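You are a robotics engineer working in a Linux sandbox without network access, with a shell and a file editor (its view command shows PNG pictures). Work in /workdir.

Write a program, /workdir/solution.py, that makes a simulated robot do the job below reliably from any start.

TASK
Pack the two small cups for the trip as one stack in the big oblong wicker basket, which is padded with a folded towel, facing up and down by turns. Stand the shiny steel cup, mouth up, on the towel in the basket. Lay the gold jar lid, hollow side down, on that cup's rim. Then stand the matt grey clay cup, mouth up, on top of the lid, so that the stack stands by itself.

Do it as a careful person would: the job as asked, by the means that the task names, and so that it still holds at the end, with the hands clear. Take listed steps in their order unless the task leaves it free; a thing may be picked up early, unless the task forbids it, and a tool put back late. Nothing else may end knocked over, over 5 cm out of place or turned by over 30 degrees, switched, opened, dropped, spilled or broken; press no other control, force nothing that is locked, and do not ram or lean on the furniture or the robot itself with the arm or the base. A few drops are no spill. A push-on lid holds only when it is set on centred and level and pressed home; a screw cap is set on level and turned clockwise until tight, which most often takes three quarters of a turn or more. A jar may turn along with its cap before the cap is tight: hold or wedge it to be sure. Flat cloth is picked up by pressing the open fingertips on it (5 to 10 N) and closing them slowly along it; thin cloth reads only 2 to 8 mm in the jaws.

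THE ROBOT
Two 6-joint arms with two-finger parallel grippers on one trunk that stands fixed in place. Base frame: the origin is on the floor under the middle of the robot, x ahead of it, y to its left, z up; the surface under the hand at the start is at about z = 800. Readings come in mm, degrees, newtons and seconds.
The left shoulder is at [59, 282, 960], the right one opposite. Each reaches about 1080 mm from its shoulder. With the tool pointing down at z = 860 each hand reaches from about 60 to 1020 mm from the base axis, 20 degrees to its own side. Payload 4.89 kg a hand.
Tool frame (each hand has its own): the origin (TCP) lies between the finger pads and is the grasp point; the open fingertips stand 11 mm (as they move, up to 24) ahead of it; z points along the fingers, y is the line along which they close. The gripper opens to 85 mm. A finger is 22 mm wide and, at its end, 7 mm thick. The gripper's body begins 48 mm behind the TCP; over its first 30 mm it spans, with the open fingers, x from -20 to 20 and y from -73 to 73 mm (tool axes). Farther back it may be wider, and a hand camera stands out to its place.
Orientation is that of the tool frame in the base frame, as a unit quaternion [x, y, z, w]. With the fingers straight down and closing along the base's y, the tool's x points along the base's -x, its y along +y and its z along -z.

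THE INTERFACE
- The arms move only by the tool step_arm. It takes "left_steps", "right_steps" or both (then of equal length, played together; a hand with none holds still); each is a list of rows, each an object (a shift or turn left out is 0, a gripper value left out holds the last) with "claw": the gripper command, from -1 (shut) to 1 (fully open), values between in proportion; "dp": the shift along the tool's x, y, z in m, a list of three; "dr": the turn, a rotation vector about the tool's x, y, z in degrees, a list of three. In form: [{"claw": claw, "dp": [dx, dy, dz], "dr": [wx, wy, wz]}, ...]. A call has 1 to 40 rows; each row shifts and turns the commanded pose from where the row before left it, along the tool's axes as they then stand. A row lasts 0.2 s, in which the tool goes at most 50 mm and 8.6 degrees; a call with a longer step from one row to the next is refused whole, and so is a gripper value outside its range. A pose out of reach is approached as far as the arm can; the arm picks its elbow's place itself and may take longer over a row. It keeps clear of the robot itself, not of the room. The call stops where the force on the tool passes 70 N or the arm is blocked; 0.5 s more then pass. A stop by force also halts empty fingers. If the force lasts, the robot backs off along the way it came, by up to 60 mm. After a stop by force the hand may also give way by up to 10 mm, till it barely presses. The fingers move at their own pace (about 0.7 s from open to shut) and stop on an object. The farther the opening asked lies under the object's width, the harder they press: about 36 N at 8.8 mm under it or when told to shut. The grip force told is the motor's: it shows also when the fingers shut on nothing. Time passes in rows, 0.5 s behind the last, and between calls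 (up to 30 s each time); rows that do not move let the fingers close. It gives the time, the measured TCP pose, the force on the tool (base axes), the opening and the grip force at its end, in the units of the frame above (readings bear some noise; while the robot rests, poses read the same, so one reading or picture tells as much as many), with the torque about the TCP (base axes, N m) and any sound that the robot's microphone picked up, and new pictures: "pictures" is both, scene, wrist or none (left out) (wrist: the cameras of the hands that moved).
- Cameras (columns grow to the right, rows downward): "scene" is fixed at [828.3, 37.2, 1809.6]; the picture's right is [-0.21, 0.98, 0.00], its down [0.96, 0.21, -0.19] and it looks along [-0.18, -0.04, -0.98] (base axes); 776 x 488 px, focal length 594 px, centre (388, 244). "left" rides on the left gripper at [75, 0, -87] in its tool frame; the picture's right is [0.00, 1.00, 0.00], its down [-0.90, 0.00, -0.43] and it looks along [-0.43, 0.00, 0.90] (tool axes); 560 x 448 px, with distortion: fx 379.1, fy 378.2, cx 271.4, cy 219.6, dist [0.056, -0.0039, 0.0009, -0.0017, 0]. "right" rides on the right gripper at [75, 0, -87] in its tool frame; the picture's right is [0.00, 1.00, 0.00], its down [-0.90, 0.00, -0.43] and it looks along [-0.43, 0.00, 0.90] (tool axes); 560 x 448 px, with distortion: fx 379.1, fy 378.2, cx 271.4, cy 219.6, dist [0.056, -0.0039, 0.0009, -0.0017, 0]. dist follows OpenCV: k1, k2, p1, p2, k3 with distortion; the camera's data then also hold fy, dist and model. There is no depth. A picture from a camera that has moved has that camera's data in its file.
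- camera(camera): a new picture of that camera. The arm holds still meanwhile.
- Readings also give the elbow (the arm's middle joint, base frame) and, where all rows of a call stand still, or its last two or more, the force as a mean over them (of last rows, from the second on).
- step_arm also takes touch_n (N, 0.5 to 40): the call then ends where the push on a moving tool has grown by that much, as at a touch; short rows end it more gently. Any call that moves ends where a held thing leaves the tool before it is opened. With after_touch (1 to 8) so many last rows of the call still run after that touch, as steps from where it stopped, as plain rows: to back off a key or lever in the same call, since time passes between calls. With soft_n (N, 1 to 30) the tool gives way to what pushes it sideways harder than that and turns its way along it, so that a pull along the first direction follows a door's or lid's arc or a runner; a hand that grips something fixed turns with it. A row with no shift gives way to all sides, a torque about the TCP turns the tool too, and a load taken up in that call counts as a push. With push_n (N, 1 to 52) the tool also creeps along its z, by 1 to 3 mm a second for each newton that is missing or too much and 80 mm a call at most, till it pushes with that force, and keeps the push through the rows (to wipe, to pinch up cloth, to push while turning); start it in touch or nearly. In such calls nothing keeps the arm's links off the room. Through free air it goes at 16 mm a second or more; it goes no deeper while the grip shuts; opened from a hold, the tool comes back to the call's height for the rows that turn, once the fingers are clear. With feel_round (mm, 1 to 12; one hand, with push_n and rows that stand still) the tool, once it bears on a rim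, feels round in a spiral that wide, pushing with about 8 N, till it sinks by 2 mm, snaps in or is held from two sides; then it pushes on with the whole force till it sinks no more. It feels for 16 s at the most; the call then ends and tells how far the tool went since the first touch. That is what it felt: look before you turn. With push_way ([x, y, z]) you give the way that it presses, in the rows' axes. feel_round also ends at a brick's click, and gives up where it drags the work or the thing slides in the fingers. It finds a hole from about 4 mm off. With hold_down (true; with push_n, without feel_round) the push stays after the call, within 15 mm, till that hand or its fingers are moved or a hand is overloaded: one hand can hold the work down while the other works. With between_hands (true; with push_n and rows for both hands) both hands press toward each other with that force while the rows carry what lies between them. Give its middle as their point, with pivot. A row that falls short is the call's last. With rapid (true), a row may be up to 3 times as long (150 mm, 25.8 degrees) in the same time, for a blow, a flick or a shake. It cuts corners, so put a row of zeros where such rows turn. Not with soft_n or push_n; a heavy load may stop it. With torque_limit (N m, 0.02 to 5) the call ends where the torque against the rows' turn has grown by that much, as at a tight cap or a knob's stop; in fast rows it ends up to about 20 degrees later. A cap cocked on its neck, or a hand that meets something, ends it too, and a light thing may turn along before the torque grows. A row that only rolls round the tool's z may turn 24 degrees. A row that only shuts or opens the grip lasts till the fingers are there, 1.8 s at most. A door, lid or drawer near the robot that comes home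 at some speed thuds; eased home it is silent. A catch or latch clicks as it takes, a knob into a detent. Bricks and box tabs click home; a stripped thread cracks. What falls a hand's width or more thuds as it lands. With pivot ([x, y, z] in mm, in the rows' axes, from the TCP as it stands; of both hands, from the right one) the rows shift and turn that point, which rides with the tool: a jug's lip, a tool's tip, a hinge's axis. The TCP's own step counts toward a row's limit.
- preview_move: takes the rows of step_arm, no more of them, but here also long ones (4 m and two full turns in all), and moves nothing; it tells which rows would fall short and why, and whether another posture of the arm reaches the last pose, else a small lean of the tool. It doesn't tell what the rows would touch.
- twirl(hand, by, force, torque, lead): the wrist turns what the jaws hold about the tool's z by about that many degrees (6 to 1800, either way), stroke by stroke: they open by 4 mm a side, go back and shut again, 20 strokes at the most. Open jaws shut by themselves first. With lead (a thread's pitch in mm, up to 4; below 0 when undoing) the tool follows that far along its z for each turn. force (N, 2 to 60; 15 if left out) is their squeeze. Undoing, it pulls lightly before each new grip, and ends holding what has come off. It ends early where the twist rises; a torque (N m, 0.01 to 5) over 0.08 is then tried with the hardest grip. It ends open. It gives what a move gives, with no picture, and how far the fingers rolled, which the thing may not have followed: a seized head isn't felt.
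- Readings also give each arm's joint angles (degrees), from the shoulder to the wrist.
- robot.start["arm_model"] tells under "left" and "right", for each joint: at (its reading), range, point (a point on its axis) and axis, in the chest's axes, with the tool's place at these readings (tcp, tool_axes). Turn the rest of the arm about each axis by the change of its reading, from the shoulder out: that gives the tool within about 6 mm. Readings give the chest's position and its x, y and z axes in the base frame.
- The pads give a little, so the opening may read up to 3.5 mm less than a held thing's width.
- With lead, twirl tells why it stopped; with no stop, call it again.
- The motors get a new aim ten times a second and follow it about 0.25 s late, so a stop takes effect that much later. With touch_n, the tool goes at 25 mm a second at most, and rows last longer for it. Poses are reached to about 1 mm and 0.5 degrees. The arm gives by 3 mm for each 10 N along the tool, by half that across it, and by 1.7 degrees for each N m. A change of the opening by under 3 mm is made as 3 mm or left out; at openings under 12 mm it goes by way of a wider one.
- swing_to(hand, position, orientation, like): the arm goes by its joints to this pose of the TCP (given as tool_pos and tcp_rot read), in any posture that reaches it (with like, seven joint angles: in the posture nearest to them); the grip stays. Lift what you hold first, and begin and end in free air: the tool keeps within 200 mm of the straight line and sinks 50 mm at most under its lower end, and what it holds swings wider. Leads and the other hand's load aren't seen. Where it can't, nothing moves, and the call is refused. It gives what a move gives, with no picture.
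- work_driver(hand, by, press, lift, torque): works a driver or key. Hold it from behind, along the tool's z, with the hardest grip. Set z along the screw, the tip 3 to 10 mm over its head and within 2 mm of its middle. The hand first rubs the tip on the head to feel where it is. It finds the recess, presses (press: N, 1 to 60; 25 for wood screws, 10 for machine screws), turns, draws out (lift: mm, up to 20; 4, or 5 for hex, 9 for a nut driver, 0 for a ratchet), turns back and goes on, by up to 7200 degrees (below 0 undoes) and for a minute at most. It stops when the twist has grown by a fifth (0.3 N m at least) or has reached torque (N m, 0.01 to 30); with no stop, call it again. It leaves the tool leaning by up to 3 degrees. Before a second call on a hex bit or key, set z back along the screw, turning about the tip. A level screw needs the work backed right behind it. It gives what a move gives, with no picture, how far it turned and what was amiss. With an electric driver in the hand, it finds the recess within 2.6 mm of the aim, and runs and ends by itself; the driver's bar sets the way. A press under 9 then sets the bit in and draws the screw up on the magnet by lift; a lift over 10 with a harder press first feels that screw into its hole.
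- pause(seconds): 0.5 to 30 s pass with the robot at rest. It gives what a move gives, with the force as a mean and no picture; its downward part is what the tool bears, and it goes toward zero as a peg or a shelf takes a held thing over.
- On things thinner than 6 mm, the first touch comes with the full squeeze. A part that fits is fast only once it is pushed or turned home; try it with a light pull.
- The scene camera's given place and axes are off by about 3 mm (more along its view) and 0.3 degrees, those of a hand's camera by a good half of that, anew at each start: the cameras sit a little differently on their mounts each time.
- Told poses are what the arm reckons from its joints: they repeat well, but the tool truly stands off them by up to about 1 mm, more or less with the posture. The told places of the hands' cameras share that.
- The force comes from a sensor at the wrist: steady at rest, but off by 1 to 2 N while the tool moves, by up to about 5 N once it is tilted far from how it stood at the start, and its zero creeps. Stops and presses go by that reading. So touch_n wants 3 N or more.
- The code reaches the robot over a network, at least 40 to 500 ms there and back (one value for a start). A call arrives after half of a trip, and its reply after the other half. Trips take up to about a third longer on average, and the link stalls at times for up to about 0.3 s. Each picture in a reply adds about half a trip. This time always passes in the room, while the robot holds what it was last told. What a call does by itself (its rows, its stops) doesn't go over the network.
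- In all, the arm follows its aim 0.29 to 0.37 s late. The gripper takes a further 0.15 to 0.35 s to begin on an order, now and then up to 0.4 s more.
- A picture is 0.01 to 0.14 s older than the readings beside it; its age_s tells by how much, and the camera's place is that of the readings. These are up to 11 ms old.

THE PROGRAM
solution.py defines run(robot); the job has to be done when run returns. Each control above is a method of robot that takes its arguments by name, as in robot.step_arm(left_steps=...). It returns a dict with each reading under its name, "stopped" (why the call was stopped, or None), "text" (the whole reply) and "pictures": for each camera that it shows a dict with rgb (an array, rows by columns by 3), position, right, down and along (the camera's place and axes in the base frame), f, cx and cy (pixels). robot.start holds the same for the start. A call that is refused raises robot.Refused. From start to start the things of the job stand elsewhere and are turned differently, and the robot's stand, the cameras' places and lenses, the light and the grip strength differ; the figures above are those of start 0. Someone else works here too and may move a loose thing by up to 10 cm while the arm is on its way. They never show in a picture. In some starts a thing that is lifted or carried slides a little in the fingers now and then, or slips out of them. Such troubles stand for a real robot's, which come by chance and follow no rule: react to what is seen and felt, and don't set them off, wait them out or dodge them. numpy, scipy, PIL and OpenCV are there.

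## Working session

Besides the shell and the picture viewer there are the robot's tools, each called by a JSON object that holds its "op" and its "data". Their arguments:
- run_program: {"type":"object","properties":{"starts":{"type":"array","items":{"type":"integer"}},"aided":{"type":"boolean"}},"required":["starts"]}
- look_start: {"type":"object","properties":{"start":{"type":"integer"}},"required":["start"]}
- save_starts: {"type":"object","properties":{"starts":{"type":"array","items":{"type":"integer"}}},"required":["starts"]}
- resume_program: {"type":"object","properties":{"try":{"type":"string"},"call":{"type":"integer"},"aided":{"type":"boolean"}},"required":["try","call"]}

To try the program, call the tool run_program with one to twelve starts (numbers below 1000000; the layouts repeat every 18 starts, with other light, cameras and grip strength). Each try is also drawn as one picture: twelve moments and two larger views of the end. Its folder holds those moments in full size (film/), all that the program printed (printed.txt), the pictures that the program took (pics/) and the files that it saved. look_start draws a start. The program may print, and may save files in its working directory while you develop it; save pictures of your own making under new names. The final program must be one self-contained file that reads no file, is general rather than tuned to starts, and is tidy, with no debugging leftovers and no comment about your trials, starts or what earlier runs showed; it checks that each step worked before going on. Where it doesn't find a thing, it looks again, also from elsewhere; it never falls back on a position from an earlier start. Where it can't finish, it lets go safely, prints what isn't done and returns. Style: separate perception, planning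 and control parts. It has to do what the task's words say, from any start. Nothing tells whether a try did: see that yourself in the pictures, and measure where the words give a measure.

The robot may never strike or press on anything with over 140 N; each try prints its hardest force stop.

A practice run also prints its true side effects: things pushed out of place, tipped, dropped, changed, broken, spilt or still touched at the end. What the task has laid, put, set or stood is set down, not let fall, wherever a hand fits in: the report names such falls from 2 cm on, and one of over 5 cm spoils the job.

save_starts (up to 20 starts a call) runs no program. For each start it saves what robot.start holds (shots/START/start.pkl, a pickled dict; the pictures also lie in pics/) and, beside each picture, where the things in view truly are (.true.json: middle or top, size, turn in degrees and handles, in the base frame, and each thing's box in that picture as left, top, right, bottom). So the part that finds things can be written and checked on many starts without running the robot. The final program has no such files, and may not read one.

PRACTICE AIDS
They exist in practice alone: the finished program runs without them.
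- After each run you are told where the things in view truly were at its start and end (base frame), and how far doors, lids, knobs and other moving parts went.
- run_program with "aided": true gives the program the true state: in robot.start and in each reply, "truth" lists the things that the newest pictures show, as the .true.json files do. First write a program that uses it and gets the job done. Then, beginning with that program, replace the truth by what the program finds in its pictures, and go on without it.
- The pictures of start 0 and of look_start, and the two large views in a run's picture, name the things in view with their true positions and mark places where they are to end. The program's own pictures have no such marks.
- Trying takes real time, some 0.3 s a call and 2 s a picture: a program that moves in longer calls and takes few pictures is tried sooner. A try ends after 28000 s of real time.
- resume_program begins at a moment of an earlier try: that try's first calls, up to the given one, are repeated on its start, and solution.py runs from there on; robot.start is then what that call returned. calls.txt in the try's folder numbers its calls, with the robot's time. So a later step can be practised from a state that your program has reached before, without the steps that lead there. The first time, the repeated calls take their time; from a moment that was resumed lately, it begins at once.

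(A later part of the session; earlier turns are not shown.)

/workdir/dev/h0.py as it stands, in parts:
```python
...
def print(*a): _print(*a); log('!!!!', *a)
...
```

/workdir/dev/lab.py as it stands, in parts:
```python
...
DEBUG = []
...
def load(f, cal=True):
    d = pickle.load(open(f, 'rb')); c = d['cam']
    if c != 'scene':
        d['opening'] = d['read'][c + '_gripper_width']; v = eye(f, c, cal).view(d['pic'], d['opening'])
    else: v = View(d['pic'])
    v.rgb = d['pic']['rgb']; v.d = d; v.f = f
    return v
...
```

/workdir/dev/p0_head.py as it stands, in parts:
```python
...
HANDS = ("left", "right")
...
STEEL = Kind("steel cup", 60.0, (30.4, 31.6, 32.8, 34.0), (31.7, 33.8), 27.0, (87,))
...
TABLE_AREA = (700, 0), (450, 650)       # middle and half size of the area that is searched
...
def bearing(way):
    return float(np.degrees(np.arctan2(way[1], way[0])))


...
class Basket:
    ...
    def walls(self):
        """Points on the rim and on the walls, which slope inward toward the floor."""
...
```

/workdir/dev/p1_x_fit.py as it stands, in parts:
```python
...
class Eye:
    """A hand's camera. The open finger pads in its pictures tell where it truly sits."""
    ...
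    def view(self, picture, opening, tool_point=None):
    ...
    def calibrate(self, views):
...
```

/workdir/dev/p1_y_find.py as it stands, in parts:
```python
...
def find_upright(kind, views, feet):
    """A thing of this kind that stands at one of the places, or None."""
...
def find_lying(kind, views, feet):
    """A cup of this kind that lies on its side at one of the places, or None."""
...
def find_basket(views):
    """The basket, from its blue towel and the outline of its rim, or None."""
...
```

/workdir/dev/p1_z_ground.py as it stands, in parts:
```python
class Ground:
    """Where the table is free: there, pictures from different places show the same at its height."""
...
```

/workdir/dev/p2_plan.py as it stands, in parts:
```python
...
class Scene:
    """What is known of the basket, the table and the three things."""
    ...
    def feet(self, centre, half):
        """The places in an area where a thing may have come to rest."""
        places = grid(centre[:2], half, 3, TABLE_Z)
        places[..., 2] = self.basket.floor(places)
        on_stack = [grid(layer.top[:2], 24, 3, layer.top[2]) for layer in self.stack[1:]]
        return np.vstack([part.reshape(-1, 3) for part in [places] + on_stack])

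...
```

{"op": "run_program", "data": {"starts": [36,37,38,39,40,41,42,43]}}

```text
start 36: the program ran to its end; ended at 175 s after 99 calls; force stops 0; side effects: none; picture: runs/028_start36/film.png
truly, at the start (base frame, mm): dosing cup middle [850.0, -50.0, 830.0], turned 0.0 degrees; folded tea towel middle [800.0, 230.0, 816.0], turned 0.0 degrees; lid middle [750.0, -30.0, 807.0], turned 0.0 degrees; unfired clay cup middle [850.0, -150.0, 828.0], turned 0.0 degrees; card reader middle [620.0, -183.0, 827.0], turned 90.0 degrees; banding wheel head middle [557.0, 270.0, 885.0], turned to -0.0 degrees (shut 0.0, open 360.0); card reader five key middle [661.0, -183.0, 831.0], slid to -0.0 (shut 0.0, open 2.0); stapler arm middle [470.0, -319.0, 841.0], turned to -0.0 degrees (shut 0.0, open 9.0); card reader cancel key middle [693.0, -199.0, 825.0], slid to -0.0 (shut 0.0, open 2.0); card reader enter key middle [693.0, -166.0, 825.0], slid to -0.0 (shut 0.0, open 2.0); tape dispenser middle [570.0, -320.0, 836.0], turned 95.0 degrees; stapler middle [470.0, -320.0, 816.0], turned 90.0 degrees; sheet of wrapping paper middle [540.0, -50.0, 800.0], its own corners [[663.0, -146.0, 800.0], [656.0, 54.0, 800.0], [417.0, 46.0, 801.0], [424.0, -154.0, 800.0]], 100% lying open; banding wheel middle [550.0, 270.0, 830.0], turned 90.0 degrees; calculator clear key middle [780.0, -223.0, 824.0], slid to -0.0 (shut 0.0, open 3.0); slip brush middle [453.0, 130.0, 804.0], turned 0.0 degrees
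truly, at the end (base frame, mm): dosing cup middle [797.0, 235.0, 855.0], turned -9.0 degrees; folded tea towel middle [800.0, 230.0, 816.0], turned 0.0 degrees; lid middle [796.0, 245.0, 892.0], turned -59.0 degrees; unfired clay cup middle [796.0, 245.0, 926.0], turned 25.0 degrees; banding wheel head middle [557.0, 270.0, 885.0], turned to -0.0 degrees (shut 0.0, open 360.0); plain terracotta pot middle [500.0, 430.0, 846.0], turned 0.0 degrees; stapler arm middle [470.0, -319.0, 841.0], turned to -0.0 degrees (shut 0.0, open 9.0); spare jar lid middle [470.0, 570.0, 872.0], turned -90.0 degrees; tape dispenser middle [570.0, -320.0, 836.0], turned 95.0 degrees; stapler middle [470.0, -320.0, 816.0], turned 90.0 degrees; spare jar middle [470.0, 570.0, 837.0], turned -90.0 degrees; banding wheel middle [550.0, 270.0, 830.0], turned 90.0 degrees; cone of red wool middle [690.0, 470.0, 865.0], turned 0.0 degrees; seed bead jar lid middle [490.0, 670.0, 872.0], turned -90.0 degrees; yarn core middle [670.0, 590.0, 842.0], turned 0.0 degrees; card reader middle [620.0, -183.0, 827.0], turned 90.0 degrees
truly, parts that move: banding wheel head turns from 0 (shut) to 360 (open) degrees: -0 at the start, -0 to -0 on the way, -0 at the end; card reader five key slides from 0 (shut) to 2 (open) mm: -0 at the start, -0 to -0 on the way, -0 at the end; stapler arm turns from 0 (shut) to 9 (open) degrees: -0 at the start, -0 to -0 on the way, -0 at the end; card reader cancel key slides from 0 (shut) to 2 (open) mm: -0 at the start, -0 to -0 on the way, -0 at the end; card reader enter key slides from 0 (shut) to 2 (open) mm: -0 at the start, -0 to -0 on the way, -0 at the end; calculator clear key slides from 0 (shut) to 3 (open) mm: -0 at the start, -0 to -0 on the way,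 -0 at the end; calculator 7 key slides from 0 (shut) to 3 (open) mm: -0 at the start, -0 to -0 on the way, -0 at the end; calculator 4 key slides from 0 (shut) to 3 (open) mm: -0 at the start, -0 to -0 on the way, -0 at the end
Setback: the steel cup is no longer where it was seen
The stack stands in the basket.

start 37: the program ran to its end; ended at 164 s after 91 calls; force stops 0; side effects: none; picture: runs/028_start37/film.png
truly, at the start (base frame, mm): dosing cup middle [850.0, -100.0, 830.0], turned 0.0 degrees; folded tea towel middle [800.0, 180.0, 816.0], turned 0.0 degrees; lid middle [750.0, -80.0, 807.0], turned 0.0 degrees; unfired clay cup middle [850.0, -200.0, 828.0], turned 0.0 degrees; banding wheel head middle [557.0, 220.0, 885.0], turned to -0.0 degrees (shut 0.0, open 360.0); calculator 7 key middle [780.0, -366.0, 824.0], slid to -0.0 (shut 0.0, open 3.0); tape dispenser middle [570.0, -370.0, 836.0], turned 95.0 degrees; calculator 8 key middle [780.0, -335.0, 824.0], slid to -0.0 (shut 0.0, open 3.0); calculator 4 key middle [811.0, -366.0, 824.0], slid to -0.0 (shut 0.0, open 3.0); calculator 9 key middle [780.0, -304.0, 824.0], slid to -0.0 (shut 0.0, open 3.0); calculator 5 key middle [811.0, -335.0, 824.0], slid to -0.0 (shut 0.0, open 3.0); desk calculator middle [800.0, -320.0, 816.0], turned 90.0 degrees; banding wheel middle [550.0, 220.0, 830.0], turned 90.0 degrees; calculator 1 key middle [842.0, -367.0, 824.0], slid to -0.0 (shut 0.0, open 3.0); card reader cancel key middle [693.0, -249.0, 825.0], slid to -0.0 (shut 0.0, open 2.0); calculator 6 key middle [811.0, -304.0, 824.0], slid to -0.0 (shut 0.0, open 3.0)
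truly, at the end (base frame, mm): dosing cup middle [798.0, 186.0, 855.0], turned -12.0 degrees; folded tea towel middle [800.0, 180.0, 816.0], turned 0.0 degrees; lid middle [798.0, 195.0, 892.0], turned -60.0 degrees; unfired clay cup middle [798.0, 195.0, 926.0], turned 26.0 degrees; plain terracotta pot middle [500.0, 380.0, 846.0], turned 0.0 degrees; stapler arm middle [470.0, -369.0, 841.0], turned to -0.0 degrees (shut 0.0, open 9.0); banding wheel head middle [557.0, 220.0, 885.0], turned to -0.0 degrees (shut 0.0, open 360.0); spare jar middle [470.0, 520.0, 837.0], turned -90.0 degrees; stapler middle [470.0, -370.0, 816.0], turned 90.0 degrees; tape dispenser middle [570.0, -370.0, 836.0], turned 95.0 degrees; cone of red wool middle [690.0, 420.0, 865.0], turned 0.0 degrees; banding wheel middle [550.0, 220.0, 830.0], turned 90.0 degrees; yarn core middle [670.0, 540.0, 842.0], turned 0.0 degrees; card reader middle [620.0, -233.0, 827.0], turned 90.0 degrees; card reader five key middle [661.0, -233.0, 831.0], slid to -0.0 (shut 0.0, open 2.0); card reader cancel key middle [693.0, -249.0, 825.0], slid to -0.0 (shut 0.0, open 2.0)
truly, parts that move: banding wheel head turns from 0 (shut) to 360 (open) degrees: -0 at the start, -0 to -0 on the way, -0 at the end; calculator 7 key slides from 0 (shut) to 3 (open) mm: -0 at the start, -0 to -0 on the way, -0 at the end; calculator 8 key slides from 0 (shut) to 3 (open) mm: -0 at the start, -0 to -0 on the way, -0 at the end; calculator 4 key slides from 0 (shut) to 3 (open) mm: -0 at the start, -0 to -0 on the way, -0 at the end; calculator 9 key slides from 0 (shut) to 3 (open) mm: -0 at the start, -0 to -0 on the way, -0 at the end; calculator 5 key slides from 0 (shut) to 3 (open) mm: -0 at the start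, -0 to -0 on the way, -0 at the end; calculator 1 key slides from 0 (shut) to 3 (open) mm: -0 at the start, -0 to -0 on the way, -0 at the end; card reader cancel key slides from 0 (shut) to 2 (open) mm: -0 at the start, -0 to -0 on the way, -0 at the end
The stack stands in the basket.

start 38: the program ran to its end; ended at 262 s after 144 calls; force stops 0; side effects: none; picture: runs/028_start38/film.png
truly, at the start (base frame, mm): dosing cup middle [950.0, -100.0, 830.0], turned 0.0 degrees; folded tea towel middle [900.0, 180.0, 816.0], turned 0.0 degrees; lid middle [850.0, -80.0, 807.0], turned 0.0 degrees; unfired clay cup middle [950.0, -200.0, 828.0], turned 0.0 degrees; banding wheel head middle [657.0, 220.0, 885.0], turned to -0.0 degrees (shut 0.0, open 360.0); stapler arm middle [570.0, -369.0, 841.0], turned to -0.0 degrees (shut 0.0, open 9.0); slip brush middle [553.0, 80.0, 804.0], turned 0.0 degrees; banding wheel middle [650.0, 220.0, 830.0], turned 90.0 degrees; stapler middle [570.0, -370.0, 816.0], turned 90.0 degrees; tape dispenser middle [670.0, -370.0, 836.0], turned 95.0 degrees; card reader middle [720.0, -233.0, 827.0], turned 90.0 degrees; plain terracotta pot middle [600.0, 380.0, 846.0], turned 0.0 degrees; card reader five key middle [761.0, -233.0, 831.0], slid to -0.0 (shut 0.0, open 2.0); card reader cancel key middle [793.0, -249.0, 825.0], slid to -0.0 (shut 0.0, open 2.0); white slip tin middle [750.0, 0.0, 809.0], turned 0.0 degrees; card reader enter key middle [793.0, -216.0, 825.0], slid to -0.0 (shut 0.0, open 2.0)
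truly, at the end (base frame, mm): dosing cup middle [897.0, 186.0, 855.0], turned 12.0 degrees; folded tea towel middle [900.0, 180.0, 816.0], turned 0.0 degrees; lid middle [896.0, 196.0, 892.0], turned -22.0 degrees; unfired clay cup middle [897.0, 198.0, 926.0], turned 33.0 degrees; spare jar lid middle [570.0, 520.0, 872.0], turned -90.0 degrees; stapler arm middle [570.0, -369.0, 841.0], turned to -0.0 degrees (shut 0.0, open 9.0); plain terracotta pot middle [600.0, 380.0, 846.0], turned 0.0 degrees; stapler middle [570.0, -370.0, 816.0], turned 90.0 degrees; spare jar middle [570.0, 520.0, 837.0], turned -90.0 degrees; banding wheel head middle [657.0, 220.0, 885.0], turned to -0.0 degrees (shut 0.0, open 360.0); seed bead jar lid middle [590.0, 620.0, 872.0], turned -90.0 degrees; tape dispenser middle [670.0, -370.0, 836.0], turned 95.0 degrees; seed bead jar middle [590.0, 620.0, 837.0], turned -90.0 degrees; banding wheel middle [650.0, 220.0, 830.0], turned 90.0 degrees; card reader middle [720.0, -233.0, 827.0], turned 90.0 degrees; cone of red wool middle [790.0, 420.0, 865.0], turned 0.0 degrees
truly, parts that move: banding wheel head turns from 0 (shut) to 360 (open) degrees: -0 at the start, -0 to -0 on the way, -0 at the end; stapler arm turns from 0 (shut) to 9 (open) degrees: -0 at the start, -0 to -0 on the way, -0 at the end; card reader five key slides from 0 (shut) to 2 (open) mm: -0 at the start, -0 to -0 on the way, -0 at the end; card reader cancel key slides from 0 (shut) to 2 (open) mm: -0 at the start, -0 to -0 on the way, -0 at the end; card reader enter key slides from 0 (shut) to 2 (open) mm: -0 at the start, -0 to -0 on the way, -0 at the end; calculator 8 key slides from 0 (shut) to 3 (open) mm: -0 at the start, -0 to -0 on the way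, -0 at the end; calculator 9 key slides from 0 (shut) to 3 (open) mm: -0 at the start, -0 to -0 on the way, -0 at the end; calculator 7 key slides from 0 (shut) to 3 (open) mm: -0 at the start, -0 to -0 on the way, -0 at the end
Setback: the steel cup is no longer where it was seen
The stack stands in the basket.

start 39: the program ran to its end; ended at 248 s after 146 calls; force stops 0; side effects: none; picture: runs/028_start39/film.png
truly, at the start (base frame, mm): dosing cup middle [900.0, -100.0, 830.0], turned 0.0 degrees; folded tea towel middle [850.0, 180.0, 816.0], turned 0.0 degrees; lid middle [800.0, -80.0, 807.0], turned 0.0 degrees; unfired clay cup middle [900.0, -200.0, 828.0], turned 0.0 degrees; banding wheel head middle [607.0, 220.0, 885.0], turned to -0.0 degrees (shut 0.0, open 360.0); stapler arm middle [520.0, -369.0, 841.0], turned to -0.0 degrees (shut 0.0, open 9.0); banding wheel middle [600.0, 220.0, 830.0], turned 90.0 degrees; plain terracotta pot middle [550.0, 380.0, 846.0], turned 0.0 degrees; slip brush middle [503.0, 80.0, 804.0], turned 0.0 degrees; card reader middle [670.0, -233.0, 827.0], turned 90.0 degrees; stapler middle [520.0, -370.0, 816.0], turned 90.0 degrees; tape dispenser middle [620.0, -370.0, 836.0], turned 95.0 degrees; card reader five key middle [711.0, -233.0, 831.0], slid to -0.0 (shut 0.0, open 2.0); card reader cancel key middle [743.0, -249.0, 825.0], slid to -0.0 (shut 0.0, open 2.0); card reader enter key middle [743.0, -216.0, 825.0], slid to -0.0 (shut 0.0, open 2.0); sheet of wrapping paper middle [590.0, -100.0, 800.0], its own corners [[713.0, -196.0, 800.0], [706.0, 4.0, 800.0], [467.0, -4.0, 801.0], [474.0, -204.0, 800.0]], 100% lying open
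truly, at the end (base frame, mm): dosing cup middle [847.0, 187.0, 855.0], turned 31.0 degrees; folded tea towel middle [850.0, 180.0, 816.0], turned 0.0 degrees; lid middle [847.0, 196.0, 892.0], turned -51.0 degrees; unfired clay cup middle [847.0, 198.0, 926.0], turned 36.0 degrees; spare jar lid middle [520.0, 520.0, 872.0], turned -90.0 degrees; stapler arm middle [520.0, -369.0, 841.0], turned to -0.0 degrees (shut 0.0, open 9.0); plain terracotta pot middle [550.0, 380.0, 846.0], turned 0.0 degrees; spare jar middle [520.0, 520.0, 837.0], turned -90.0 degrees; stapler middle [520.0, -370.0, 816.0], turned 90.0 degrees; banding wheel head middle [607.0, 220.0, 885.0], turned to -0.0 degrees (shut 0.0, open 360.0); seed bead jar lid middle [540.0, 620.0, 872.0], turned -90.0 degrees; tape dispenser middle [620.0, -370.0, 836.0], turned 95.0 degrees; seed bead jar middle [540.0, 620.0, 837.0], turned -90.0 degrees; cone of red wool middle [740.0, 420.0, 865.0], turned 0.0 degrees; banding wheel middle [600.0, 220.0, 830.0], turned 90.0 degrees; card reader middle [670.0, -233.0, 827.0], turned 90.0 degrees
truly, parts that move: banding wheel head turns from 0 (shut) to 360 (open) degrees: -0 at the start, -0 to -0 on the way, -0 at the end; stapler arm turns from 0 (shut) to 9 (open) degrees: -0 at the start, -0 to -0 on the way, -0 at the end; card reader five key slides from 0 (shut) to 2 (open) mm: -0 at the start, -0 to -0 on the way, -0 at the end; card reader cancel key slides from 0 (shut) to 2 (open) mm: -0 at the start, -0 to -0 on the way, -0 at the end; card reader enter key slides from 0 (shut) to 2 (open) mm: -0 at the start, -0 to -0 on the way, -0 at the end; calculator 8 key slides from 0 (shut) to 3 (open) mm: -0 at the start, -0 to -0 on the way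, -0 at the end; calculator 9 key slides from 0 (shut) to 3 (open) mm: -0 at the start, -0 to -0 on the way, -0 at the end; calculator 7 key slides from 0 (shut) to 3 (open) mm: -0 at the start, -0 to -0 on the way, -0 at the end
Setback: the steel cup is no longer where it was seen
The stack stands in the basket.

start 40: the program ran to its end; ended at 256 s after 124 calls; force stops 0; side effects: none; picture: runs/028_start40/film.png
truly, at the start (base frame, mm): dosing cup middle [900.0, -100.0, 830.0], turned 0.0 degrees; folded tea towel middle [850.0, 180.0, 816.0], turned 0.0 degrees; lid middle [800.0, -80.0, 807.0], turned 0.0 degrees; unfired clay cup middle [900.0, -200.0, 828.0], turned 0.0 degrees; banding wheel head middle [607.0, 220.0, 885.0], turned to -0.0 degrees (shut 0.0, open 360.0); stapler arm middle [520.0, -369.0, 841.0], turned to -0.0 degrees (shut 0.0, open 9.0); banding wheel middle [600.0, 220.0, 830.0], turned 90.0 degrees; tape dispenser middle [620.0, -370.0, 836.0], turned 95.0 degrees; stapler middle [520.0, -370.0, 816.0], turned 90.0 degrees; slip brush middle [503.0, 80.0, 804.0], turned 0.0 degrees; plain terracotta pot middle [550.0, 380.0, 846.0], turned 0.0 degrees; card reader middle [670.0, -233.0, 827.0], turned 90.0 degrees; card reader five key middle [711.0, -233.0, 831.0], slid to -0.0 (shut 0.0, open 2.0); card reader cancel key middle [743.0, -249.0, 825.0], slid to -0.0 (shut 0.0, open 2.0); card reader enter key middle [743.0, -216.0, 825.0], slid to -0.0 (shut 0.0, open 2.0); white slip tin middle [700.0, 0.0, 809.0], turned 0.0 degrees
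truly, at the end (base frame, mm): dosing cup middle [849.0, 187.0, 855.0], turned -23.0 degrees; folded tea towel middle [850.0, 180.0, 816.0], turned 0.0 degrees; lid middle [850.0, 199.0, 892.0], turned -61.0 degrees; unfired clay cup middle [849.0, 200.0, 926.0], turned 34.0 degrees; spare jar lid middle [520.0, 520.0, 872.0], turned -90.0 degrees; stapler arm middle [520.0, -369.0, 841.0], turned to -0.0 degrees (shut 0.0, open 9.0); plain terracotta pot middle [550.0, 380.0, 846.0], turned 0.0 degrees; spare jar middle [520.0, 520.0, 837.0], turned -90.0 degrees; stapler middle [520.0, -370.0, 816.0], turned 90.0 degrees; banding wheel head middle [607.0, 220.0, 885.0], turned to -0.0 degrees (shut 0.0, open 360.0); seed bead jar lid middle [540.0, 620.0, 872.0], turned -90.0 degrees; tape dispenser middle [620.0, -370.0, 836.0], turned 95.0 degrees; seed bead jar middle [540.0, 620.0, 837.0], turned -90.0 degrees; cone of red wool middle [740.0, 420.0, 865.0], turned 0.0 degrees; banding wheel middle [600.0, 220.0, 830.0], turned 90.0 degrees; card reader middle [670.0, -233.0, 827.0], turned 90.0 degrees
truly, parts that move: banding wheel head turns from 0 (shut) to 360 (open) degrees: -0 at the start, -0 to -0 on the way, -0 at the end; stapler arm turns from 0 (shut) to 9 (open) degrees: -0 at the start, -0 to -0 on the way, -0 at the end; card reader five key slides from 0 (shut) to 2 (open) mm: -0 at the start, -0 to -0 on the way, -0 at the end; card reader cancel key slides from 0 (shut) to 2 (open) mm: -0 at the start, -0 to -0 on the way, -0 at the end; card reader enter key slides from 0 (shut) to 2 (open) mm: -0 at the start, -0 to -0 on the way, -0 at the end; calculator 8 key slides from 0 (shut) to 3 (open) mm: -0 at the start, -0 to -0 on the way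, -0 at the end; calculator 9 key slides from 0 (shut) to 3 (open) mm: -0 at the start, -0 to -0 on the way, -0 at the end; calculator 7 key slides from 0 (shut) to 3 (open) mm: -0 at the start, -0 to -0 on the way, -0 at the end
Setback: the clay cup is no longer where it was seen
The stack stands in the basket.

start 41: the program ran to its end; ended at 256 s after 103 calls; force stops 0; side effects: dose cup tipped; dose cup was dropped, not set down; picture: runs/028_start41/film.png
truly, at the start (base frame, mm): dosing cup middle [900.0, -100.0, 830.0], turned 0.0 degrees; folded tea towel middle [850.0, 180.0, 816.0], turned 0.0 degrees; lid middle [800.0, -80.0, 807.0], turned 0.0 degrees; unfired clay cup middle [900.0, -200.0, 828.0], turned 0.0 degrees; banding wheel head middle [607.0, 220.0, 885.0], turned to -0.0 degrees (shut 0.0, open 360.0); stapler arm middle [520.0, -369.0, 841.0], turned to -0.0 degrees (shut 0.0, open 9.0); banding wheel middle [600.0, 220.0, 830.0], turned 90.0 degrees; card reader middle [670.0, -233.0, 827.0], turned 90.0 degrees; tape dispenser middle [620.0, -370.0, 836.0], turned 95.0 degrees; stapler middle [520.0, -370.0, 816.0], turned 90.0 degrees; card reader five key middle [711.0, -233.0, 831.0], slid to -0.0 (shut 0.0, open 2.0); slip brush middle [503.0, 80.0, 804.0], turned 0.0 degrees; card reader cancel key middle [743.0, -249.0, 825.0], slid to -0.0 (shut 0.0, open 2.0); plain terracotta pot middle [550.0, 380.0, 846.0], turned 0.0 degrees; card reader enter key middle [743.0, -216.0, 825.0], slid to -0.0 (shut 0.0, open 2.0); sheet of wrapping paper middle [590.0, -100.0, 800.0], its own corners [[713.0, -196.0, 800.0], [706.0, 4.0, 800.0], [467.0, -4.0, 801.0], [474.0, -204.0, 800.0]], 100% lying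 open
truly, at the end (base frame, mm): folded tea towel middle [850.0, 180.0, 816.0], turned 0.0 degrees; lid middle [800.0, -80.0, 807.0], turned 0.0 degrees; unfired clay cup middle [900.0, -200.0, 828.0], turned 0.0 degrees; spare jar lid middle [520.0, 520.0, 872.0], turned -90.0 degrees; stapler arm middle [520.0, -369.0, 841.0], turned to -0.0 degrees (shut 0.0, open 9.0); plain terracotta pot middle [550.0, 380.0, 846.0], turned 0.0 degrees; spare jar middle [520.0, 520.0, 837.0], turned -90.0 degrees; stapler middle [520.0, -370.0, 816.0], turned 90.0 degrees; banding wheel head middle [607.0, 220.0, 885.0], turned to -0.0 degrees (shut 0.0, open 360.0); tape dispenser middle [620.0, -370.0, 836.0], turned 95.0 degrees; seed bead jar middle [540.0, 620.0, 837.0], turned -90.0 degrees; cone of red wool middle [740.0, 420.0, 865.0], turned 0.0 degrees; banding wheel middle [600.0, 220.0, 830.0], turned 90.0 degrees; card reader middle [670.0, -233.0, 827.0], turned 90.0 degrees; yarn core middle [720.0, 540.0, 842.0], turned 0.0 degrees; card reader five key middle [711.0, -233.0, 831.0], slid to -0.0 (shut 0.0, open 2.0)
truly, parts that move: banding wheel head turns from 0 (shut) to 360 (open) degrees: -0 at the start, -0 to -0 on the way, -0 at the end; stapler arm turns from 0 (shut) to 9 (open) degrees: -0 at the start, -0 to -0 on the way, -0 at the end; card reader five key slides from 0 (shut) to 2 (open) mm: -0 at the start, -0 to -0 on the way, -0 at the end; card reader cancel key slides from 0 (shut) to 2 (open) mm: -0 at the start, -0 to -0 on the way, -0 at the end; card reader enter key slides from 0 (shut) to 2 (open) mm: -0 at the start, -0 to -0 on the way, -0 at the end; calculator 8 key slides from 0 (shut) to 3 (open) mm: -0 at the start,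 -0 to -0 on the way, -0 at the end; calculator 9 key slides from 0 (shut) to 3 (open) mm: -0 at the start, -0 to -0 on the way, -0 at the end; calculator 7 key slides from 0 (shut) to 3 (open) mm: -0 at the start, -0 to -0 on the way, -0 at the end
Setback: the steel cup is no longer where it was seen
Setback: the steel cup slipped from the right hand
Setback: the steel cup is no longer where it was seen
Not done: the steel cup is not to be found; not in place: steel cup, gold lid, clay cup

start 42: the program ran to its end; ended at 283 s after 139 calls; force stops 0; side effects: none; picture: runs/028_start42/film.png
truly, at the start (base frame, mm): dosing cup middle [900.0, -50.0, 830.0], turned 0.0 degrees; folded tea towel middle [850.0, 230.0, 816.0], turned 0.0 degrees; lid middle [800.0, -30.0, 807.0], turned 0.0 degrees; unfired clay cup middle [900.0, -150.0, 828.0], turned 0.0 degrees; stapler arm middle [520.0, -319.0, 841.0], turned to -0.0 degrees (shut 0.0, open 9.0); stapler middle [520.0, -320.0, 816.0], turned 90.0 degrees; tape dispenser middle [620.0, -320.0, 836.0], turned 95.0 degrees; card reader middle [670.0, -183.0, 827.0], turned 90.0 degrees; banding wheel head middle [607.0, 270.0, 885.0], turned to -0.0 degrees (shut 0.0, open 360.0); card reader five key middle [711.0, -183.0, 831.0], slid to -0.0 (shut 0.0, open 2.0); sheet of wrapping paper middle [590.0, -50.0, 800.0], its own corners [[713.0, -146.0, 800.0], [706.0, 54.0, 800.0], [467.0, 46.0, 801.0], [474.0, -154.0, 800.0]], 100% lying open; card reader cancel key middle [743.0, -199.0, 825.0], slid to -0.0 (shut 0.0, open 2.0); card reader enter key middle [743.0, -166.0, 825.0], slid to -0.0 (shut 0.0, open 2.0); slip brush middle [503.0, 130.0, 804.0], turned 0.0 degrees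; banding wheel middle [600.0, 270.0, 830.0], turned 90.0 degrees; white slip tin middle [700.0, 50.0, 809.0], turned 0.0 degrees
truly, at the end (base frame, mm): dosing cup middle [847.0, 236.0, 855.0], turned -25.0 degrees; folded tea towel middle [850.0, 230.0, 816.0], turned 0.0 degrees; lid middle [846.0, 246.0, 892.0], turned -50.0 degrees; unfired clay cup middle [847.0, 247.0, 926.0], turned 83.0 degrees; plain terracotta pot middle [550.0, 430.0, 846.0], turned 0.0 degrees; stapler arm middle [520.0, -319.0, 841.0], turned to -0.0 degrees (shut 0.0, open 9.0); banding wheel head middle [607.0, 270.0, 885.0], turned to -0.0 degrees (shut 0.0, open 360.0); spare jar lid middle [520.0, 570.0, 872.0], turned -90.0 degrees; stapler middle [520.0, -320.0, 816.0], turned 90.0 degrees; spare jar middle [520.0, 570.0, 837.0], turned -90.0 degrees; tape dispenser middle [620.0, -320.0, 836.0], turned 95.0 degrees; banding wheel middle [600.0, 270.0, 830.0], turned 90.0 degrees; cone of red wool middle [740.0, 470.0, 865.0], turned 0.0 degrees; card reader middle [670.0, -183.0, 827.0], turned 90.0 degrees; slip brush middle [503.0, 130.0, 804.0], turned 0.0 degrees; card reader five key middle [711.0, -183.0, 831.0], slid to -0.0 (shut 0.0, open 2.0)
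truly, parts that move: stapler arm turns from 0 (shut) to 9 (open) degrees: -0 at the start, -0 to -0 on the way, -0 at the end; banding wheel head turns from 0 (shut) to 360 (open) degrees: -0 at the start, -0 to -0 on the way, -0 at the end; card reader five key slides from 0 (shut) to 2 (open) mm: -0 at the start, -0 to -0 on the way, -0 at the end; card reader cancel key slides from 0 (shut) to 2 (open) mm: -0 at the start, -0 to -0 on the way, -0 at the end; card reader enter key slides from 0 (shut) to 2 (open) mm: -0 at the start, -0 to -0 on the way, -0 at the end; calculator 7 key slides from 0 (shut) to 3 (open) mm: -0 at the start, -0 to -0 on the way, -0 at the end; calculator 8 key slides from 0 (shut) to 3 (open) mm: -0 at the start, -0 to -0 on the way, -0 at the end; calculator 4 key slides from 0 (shut) to 3 (open) mm: -0 at the start, -0 to -0 on the way, -0 at the end
Setback: the clay cup slipped from the right hand
The stack stands in the basket.

start 43: the program ran to its end; ended at 226 s after 145 calls; force stops 0; side effects: none; picture: runs/028_start43/film.png
truly, at the start (base frame, mm): dosing cup middle [950.0, -100.0, 830.0], turned 0.0 degrees; folded tea towel middle [900.0, 180.0, 816.0], turned 0.0 degrees; lid middle [850.0, -80.0, 807.0], turned 0.0 degrees; unfired clay cup middle [950.0, -200.0, 828.0], turned 0.0 degrees; banding wheel head middle [657.0, 220.0, 885.0], turned to -0.0 degrees (shut 0.0, open 360.0); plain terracotta pot middle [600.0, 380.0, 846.0], turned 0.0 degrees; banding wheel middle [650.0, 220.0, 830.0], turned 90.0 degrees; stapler arm middle [570.0, -369.0, 841.0], turned to -0.0 degrees (shut 0.0, open 9.0); spare jar lid middle [570.0, 520.0, 872.0], turned -90.0 degrees; stapler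 middle [570.0, -370.0, 816.0], turned 90.0 degrees; slip brush middle [553.0, 80.0, 804.0], turned 0.0 degrees; cone of red wool middle [790.0, 420.0, 865.0], turned 0.0 degrees; card reader middle [720.0, -233.0, 827.0], turned 90.0 degrees; spare jar middle [570.0, 520.0, 837.0], turned -90.0 degrees; tape dispenser middle [670.0, -370.0, 836.0], turned 95.0 degrees; sheet of wrapping paper middle [640.0, -100.0, 800.0], its own corners [[763.0, -196.0, 800.0], [756.0, 4.0, 800.0], [517.0, -4.0, 801.0], [524.0, -204.0, 800.0]], 100% lying open
truly, at the end (base frame, mm): dosing cup middle [897.0, 186.0, 855.0], turned -2.0 degrees; folded tea towel middle [900.0, 180.0, 816.0], turned 0.0 degrees; lid middle [896.0, 195.0, 892.0], turned -32.0 degrees; unfired clay cup middle [897.0, 195.0, 926.0], turned 25.0 degrees; spare jar lid middle [570.0, 520.0, 872.0], turned -90.0 degrees; stapler arm middle [570.0, -369.0, 841.0], turned to -0.0 degrees (shut 0.0, open 9.0); plain terracotta pot middle [600.0, 380.0, 846.0], turned 0.0 degrees; stapler middle [570.0, -370.0, 816.0], turned 90.0 degrees; spare jar middle [570.0, 520.0, 837.0], turned -90.0 degrees; banding wheel head middle [657.0, 220.0, 885.0], turned to -0.0 degrees (shut 0.0, open 360.0); seed bead jar lid middle [590.0, 620.0, 872.0], turned -90.0 degrees; tape dispenser middle [670.0, -370.0, 836.0], turned 95.0 degrees; seed bead jar middle [590.0, 620.0, 837.0], turned -90.0 degrees; banding wheel middle [650.0, 220.0, 830.0], turned 90.0 degrees; card reader middle [720.0, -233.0, 827.0], turned 90.0 degrees; cone of red wool middle [790.0, 420.0, 865.0], turned 0.0 degrees
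truly, parts that move: banding wheel head turns from 0 (shut) to 360 (open) degrees: -0 at the start, -0 to -0 on the way, -0 at the end; stapler arm turns from 0 (shut) to 9 (open) degrees: -0 at the start, -0 to -0 on the way, -0 at the end; card reader five key slides from 0 (shut) to 2 (open) mm: -0 at the start, -0 to -0 on the way, -0 at the end; card reader cancel key slides from 0 (shut) to 2 (open) mm: -0 at the start, -0 to -0 on the way, -0 at the end; card reader enter key slides from 0 (shut) to 2 (open) mm: -0 at the start, -0 to -0 on the way, -0 at the end; calculator 8 key slides from 0 (shut) to 3 (open) mm: -0 at the start, -0 to -0 on the way, -0 at the end; calculator 9 key slides from 0 (shut) to 3 (open) mm: -0 at the start, -0 to -0 on the way, -0 at the end; calculator 7 key slides from 0 (shut) to 3 (open) mm: -0 at the start, -0 to -0 on the way, -0 at the end
Setback: the clay cup is no longer where it was seen
The stack stands in the basket.
```

View /workdir/runs/028_start41/film.png

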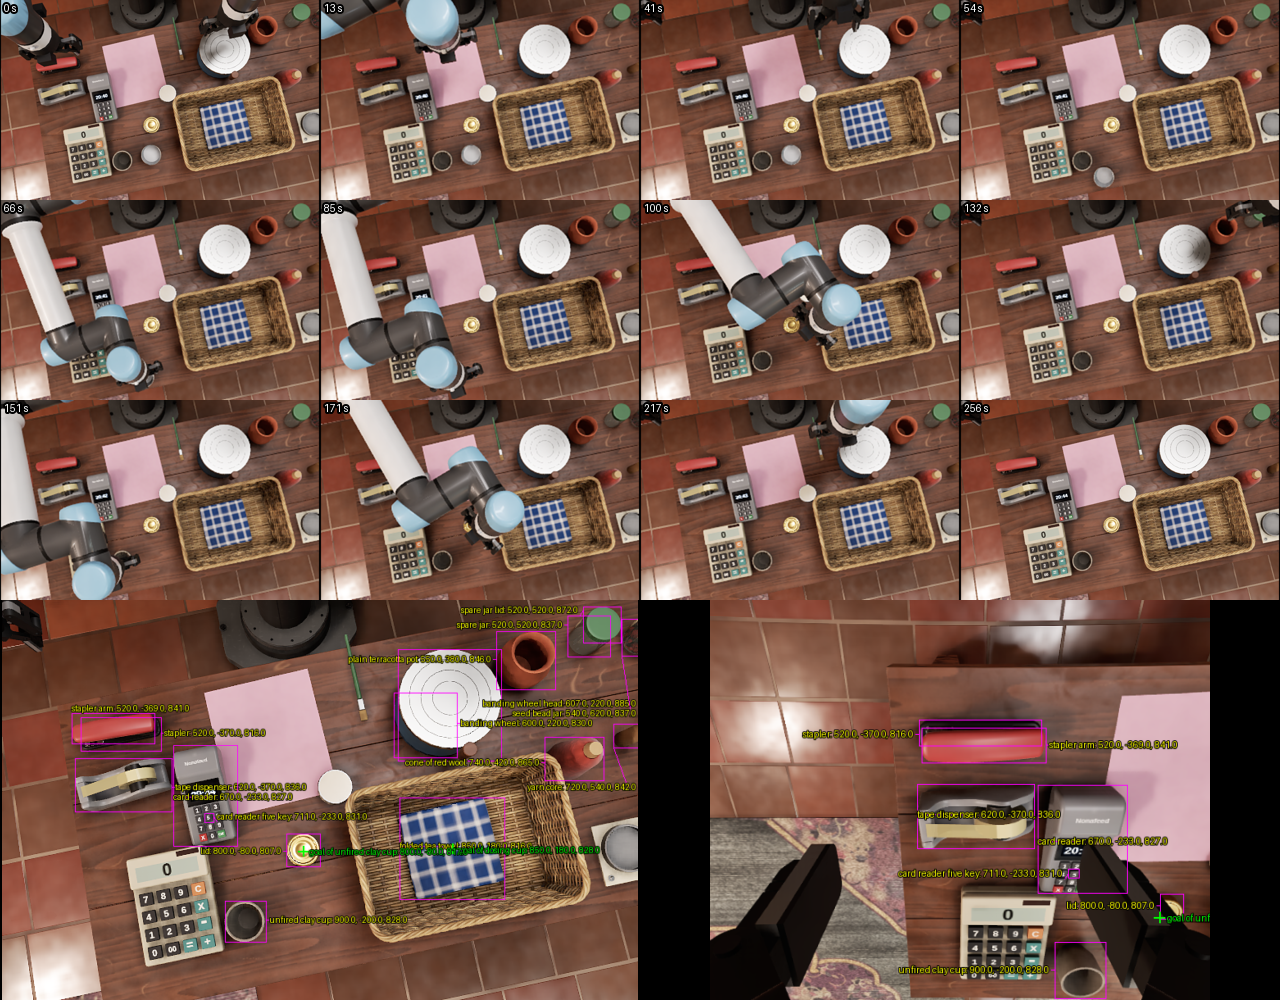

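```bash
cd /workdir; ls runs/028_start41/pics/*.png | xargs -n1 basename | tr '\n' ' '; echo; sed -n '26,66p' runs/028_start41/calls.txt | cut -c1-40 | tr '\n' ';'
```

```text
000_left.png 000_right.png 000_scene.png 003_right.png 006_right.png 008_right.png 011_right.png 015_left.png 017_left.png 020_left.png 022_left.png 027_left.png 034_right.png 038_right.png 041_right.png 043_right.png 056_right.png 059_right.png 061_right.png 064_right.png 067_right.png 069_right.png 071_right.png 074_right.png 078_left.png 080_left.png 082_left.png 085_left.png 090_right.png 094_right.png 097_right.png 099_right.png 101_right.png 105_right.png 107_right.png 109_right.png 111_right.png 115_left.png 117_left.png 119_left.png 122_left.png 
26 57.3 s step_arm;27 57.8 s camera;28 60.8 s step_arm;29 62.6 s step_arm;30 63.1 s camera;31 65.8 s step_arm;32 66.3 s camera;33 69.5 s step_arm;34 69.9 s camera;35 72.5 s step_arm;36 73.8 s step_arm;37 75.3 s step_arm;38 77.2 s step_arm;39 78.7 s step_arm;40 80.0 s step_arm;41 82.9 s pause;42 84.7 s step_arm;43 86.7 s step_arm;44 87.1 s camera;45 91.2 s step_arm;46 91.6 s camera;47 95.3 s step_arm;48 95.7 s camera;49 99.5 s step_arm;50 100.0 s camera;51 118.1 s step_arm;52 118.5 s camera;53 121.0 s step_arm;54 121.5 s camera;55 124.0 s step_arm;56 124.4 s camera;57 126.5 s step_arm;58 126.9 s camera;59 130.3 s step_arm;60 132.2 s step_arm;61 132.6 s camera;62 135.2 s step_arm;63 135.6 s camera;64 138.2 s step_arm;65 138.6 s camera;66 140.7 s step_arm;
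```

```bash
cd /workdir; cat runs/028_start41/pics/067_right.json | tr -d '\n ' | cut -c1-400; echo; cat >> dev/lab.py <<'E'
import json
def loadpng(f, eyes=None):
    j = json.load(open(f[:-4] + '.json')); j['rgb'] = np.array(Image.open(f).convert('RGB')); c = f.split('_')[-1][:-4]
    e = eyes[c] if eyes else Eye(pickle.load(open('/workdir/shots/0/start.pkl', 'rb')), c)
    v = e.view(j, 85.0); v.rgb = j['rgb']; v.f = f; return v
E
cat > /tmp/f41.py <<'E'
exec(open('/workdir/dev/lab.py').read())
P='/workdir/runs/028_start41/pics/'
eyes={c:Eye(pickle.load(open('/workdir/shots/0/start.pkl','rb')),c) for c in HANDS}
L=lambda names:[loadpng(P+n+'.png',eyes) for n in names]
r=L(['003_right','006_right','008_right','011_right']); eyes['right'].calibrate(r)
l=L(['015_left','017_left','020_left','022_left']); eyes['left'].calibrate(l)
sc=Scene(find_basket(r+l),Ground(r+l))
v=L(['041_right'])[0]; print('before grip',find_upright(STEEL,[v],sc.feet(np.array([980,-120,0]),100)))
vs=L(['067_right','069_right','071_right','074_right','078_left','080_left','082_left','085_left'])
print('upright',find_upright(STEEL,vs,sc.feet(*TABLE_AREA))); DEBUG.clear()
print('lying',find_lying(STEEL,vs,sc.feet(*TABLE_AREA)))
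for c,s in DEBUG: print(c.kind.name,np.round(c.middle),round(bearing(c.axis)),round(c.tilt),round(c.score,2),round(s,2))
for run in ('024_start8','023_start13','023_start6','013_start22','013_start25','012_start20'):
    vs=[load(f) for f in sorted(glob.glob(f'/workdir/runs/{run}/0*.pkl'))[:8]]; b=find_basket(vs); g=Ground(vs)
    o=cv2.convexHull(np.vstack([g.places[g.room>16],b.walls()])[:,:2].astype(np.float32))
    print(run,[round(cv2.pointPolygonTest(o,tuple(map(float,b.towel[:2]+d)),True)) for d in ([50,-280],[50,-380],[-50,-260],[100,-280],[125,-300],[100,-380],[-260,-280],[-200,-280])])
E
python3 /tmp/f41.py
```

```text
{"position":[541.0,-331.0,1229.0],"right":[-0.0055,1.0,-0.0016],"down":[0.9636,0.0058,0.2672],"along":[0.2672,-0.0001,-0.9637],"f":379.1,"cx":271.4,"cy":219.6,"fy":378.2,"dist":[0.056,-0.0039,0.0009,-0.0017,0],"model":"radial","age_s":0.032}

before grip Thing(kind=Kind(name='steel cup', height=60.0, wall=(30.4, 31.6, 32.8, 34.0), edges=(31.7, 33.8), overlap=27.0, rests=(87,)), top=array([ 965.13552143, -138.0134559 ,  859.7860782 ]), axis=array([-0., -0.,  1.]), score=1.4852131322116624)
upright None
lying None
steel cup [ 616. -232.  825.] 0 73 0.7 0.83
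clay cup [ 671. -233.  838.] 180 102 0.65 0.84
clay cup [ 716. -237.  822.] 0 70 0.65 0.89
steel cup [ 785. -282.  831.] 178 97 0.65 0.58
steel cup [ 901. -281.  823.] 1 74 0.69 0.52
clay cup [ 614. -329.  836.] -174 95 0.73 0.73
024_start8 [56, 35, 158, 8, -21, -14, 124, 184]
023_start13 [89, 79, 189, 39, 15, 31, 119, 179]
023_start6 [86, 88, 186, 36, 12, 38, 114, 165]
013_start22 [83, 85, 183, 33, 8, 35, 115, 174]
013_start25 [63, 48, 165, 14, -14, -1, 107, 165]
012_start20 [62, 48, 164, 13, -15, -2, 111, 167]
```

```bash
cd /workdir; ls; ls dev; wc -l dev/p*.py solution.py; cmp solution.py dev/final_v1.py.txt && echo same
```

```text
__pycache__
dev
pics
runs
shots
solution.py
start0
tmp
base.py
e1.py
e2.py
e3.py
e4.py
e5.py
e6.py
e7.py
e8.py
ed.py
final.sh
final_v1.py.txt
h0.py
lab.py
lg.sh
lysets.py
mk.sh
p0_head.py
p1_view.py
p1_x_fit.py
p1_y_find.py
p1_z_ground.py
p2_plan.py
p3_ctrl.py
p4_job.py
s_lay.py
s_laydata.py
s_resume.py
s_right.py
s_tip.py
sheet.py
spy.py
   192 dev/p0_head.py
    72 dev/p1_view.py
   120 dev/p1_x_fit.py
   202 dev/p1_y_find.py
    26 dev/p1_z_ground.py
   293 dev/p2_plan.py
   140 dev/p3_ctrl.py
   272 dev/p4_job.py
  1310 solution.py
  2627 total
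same
```

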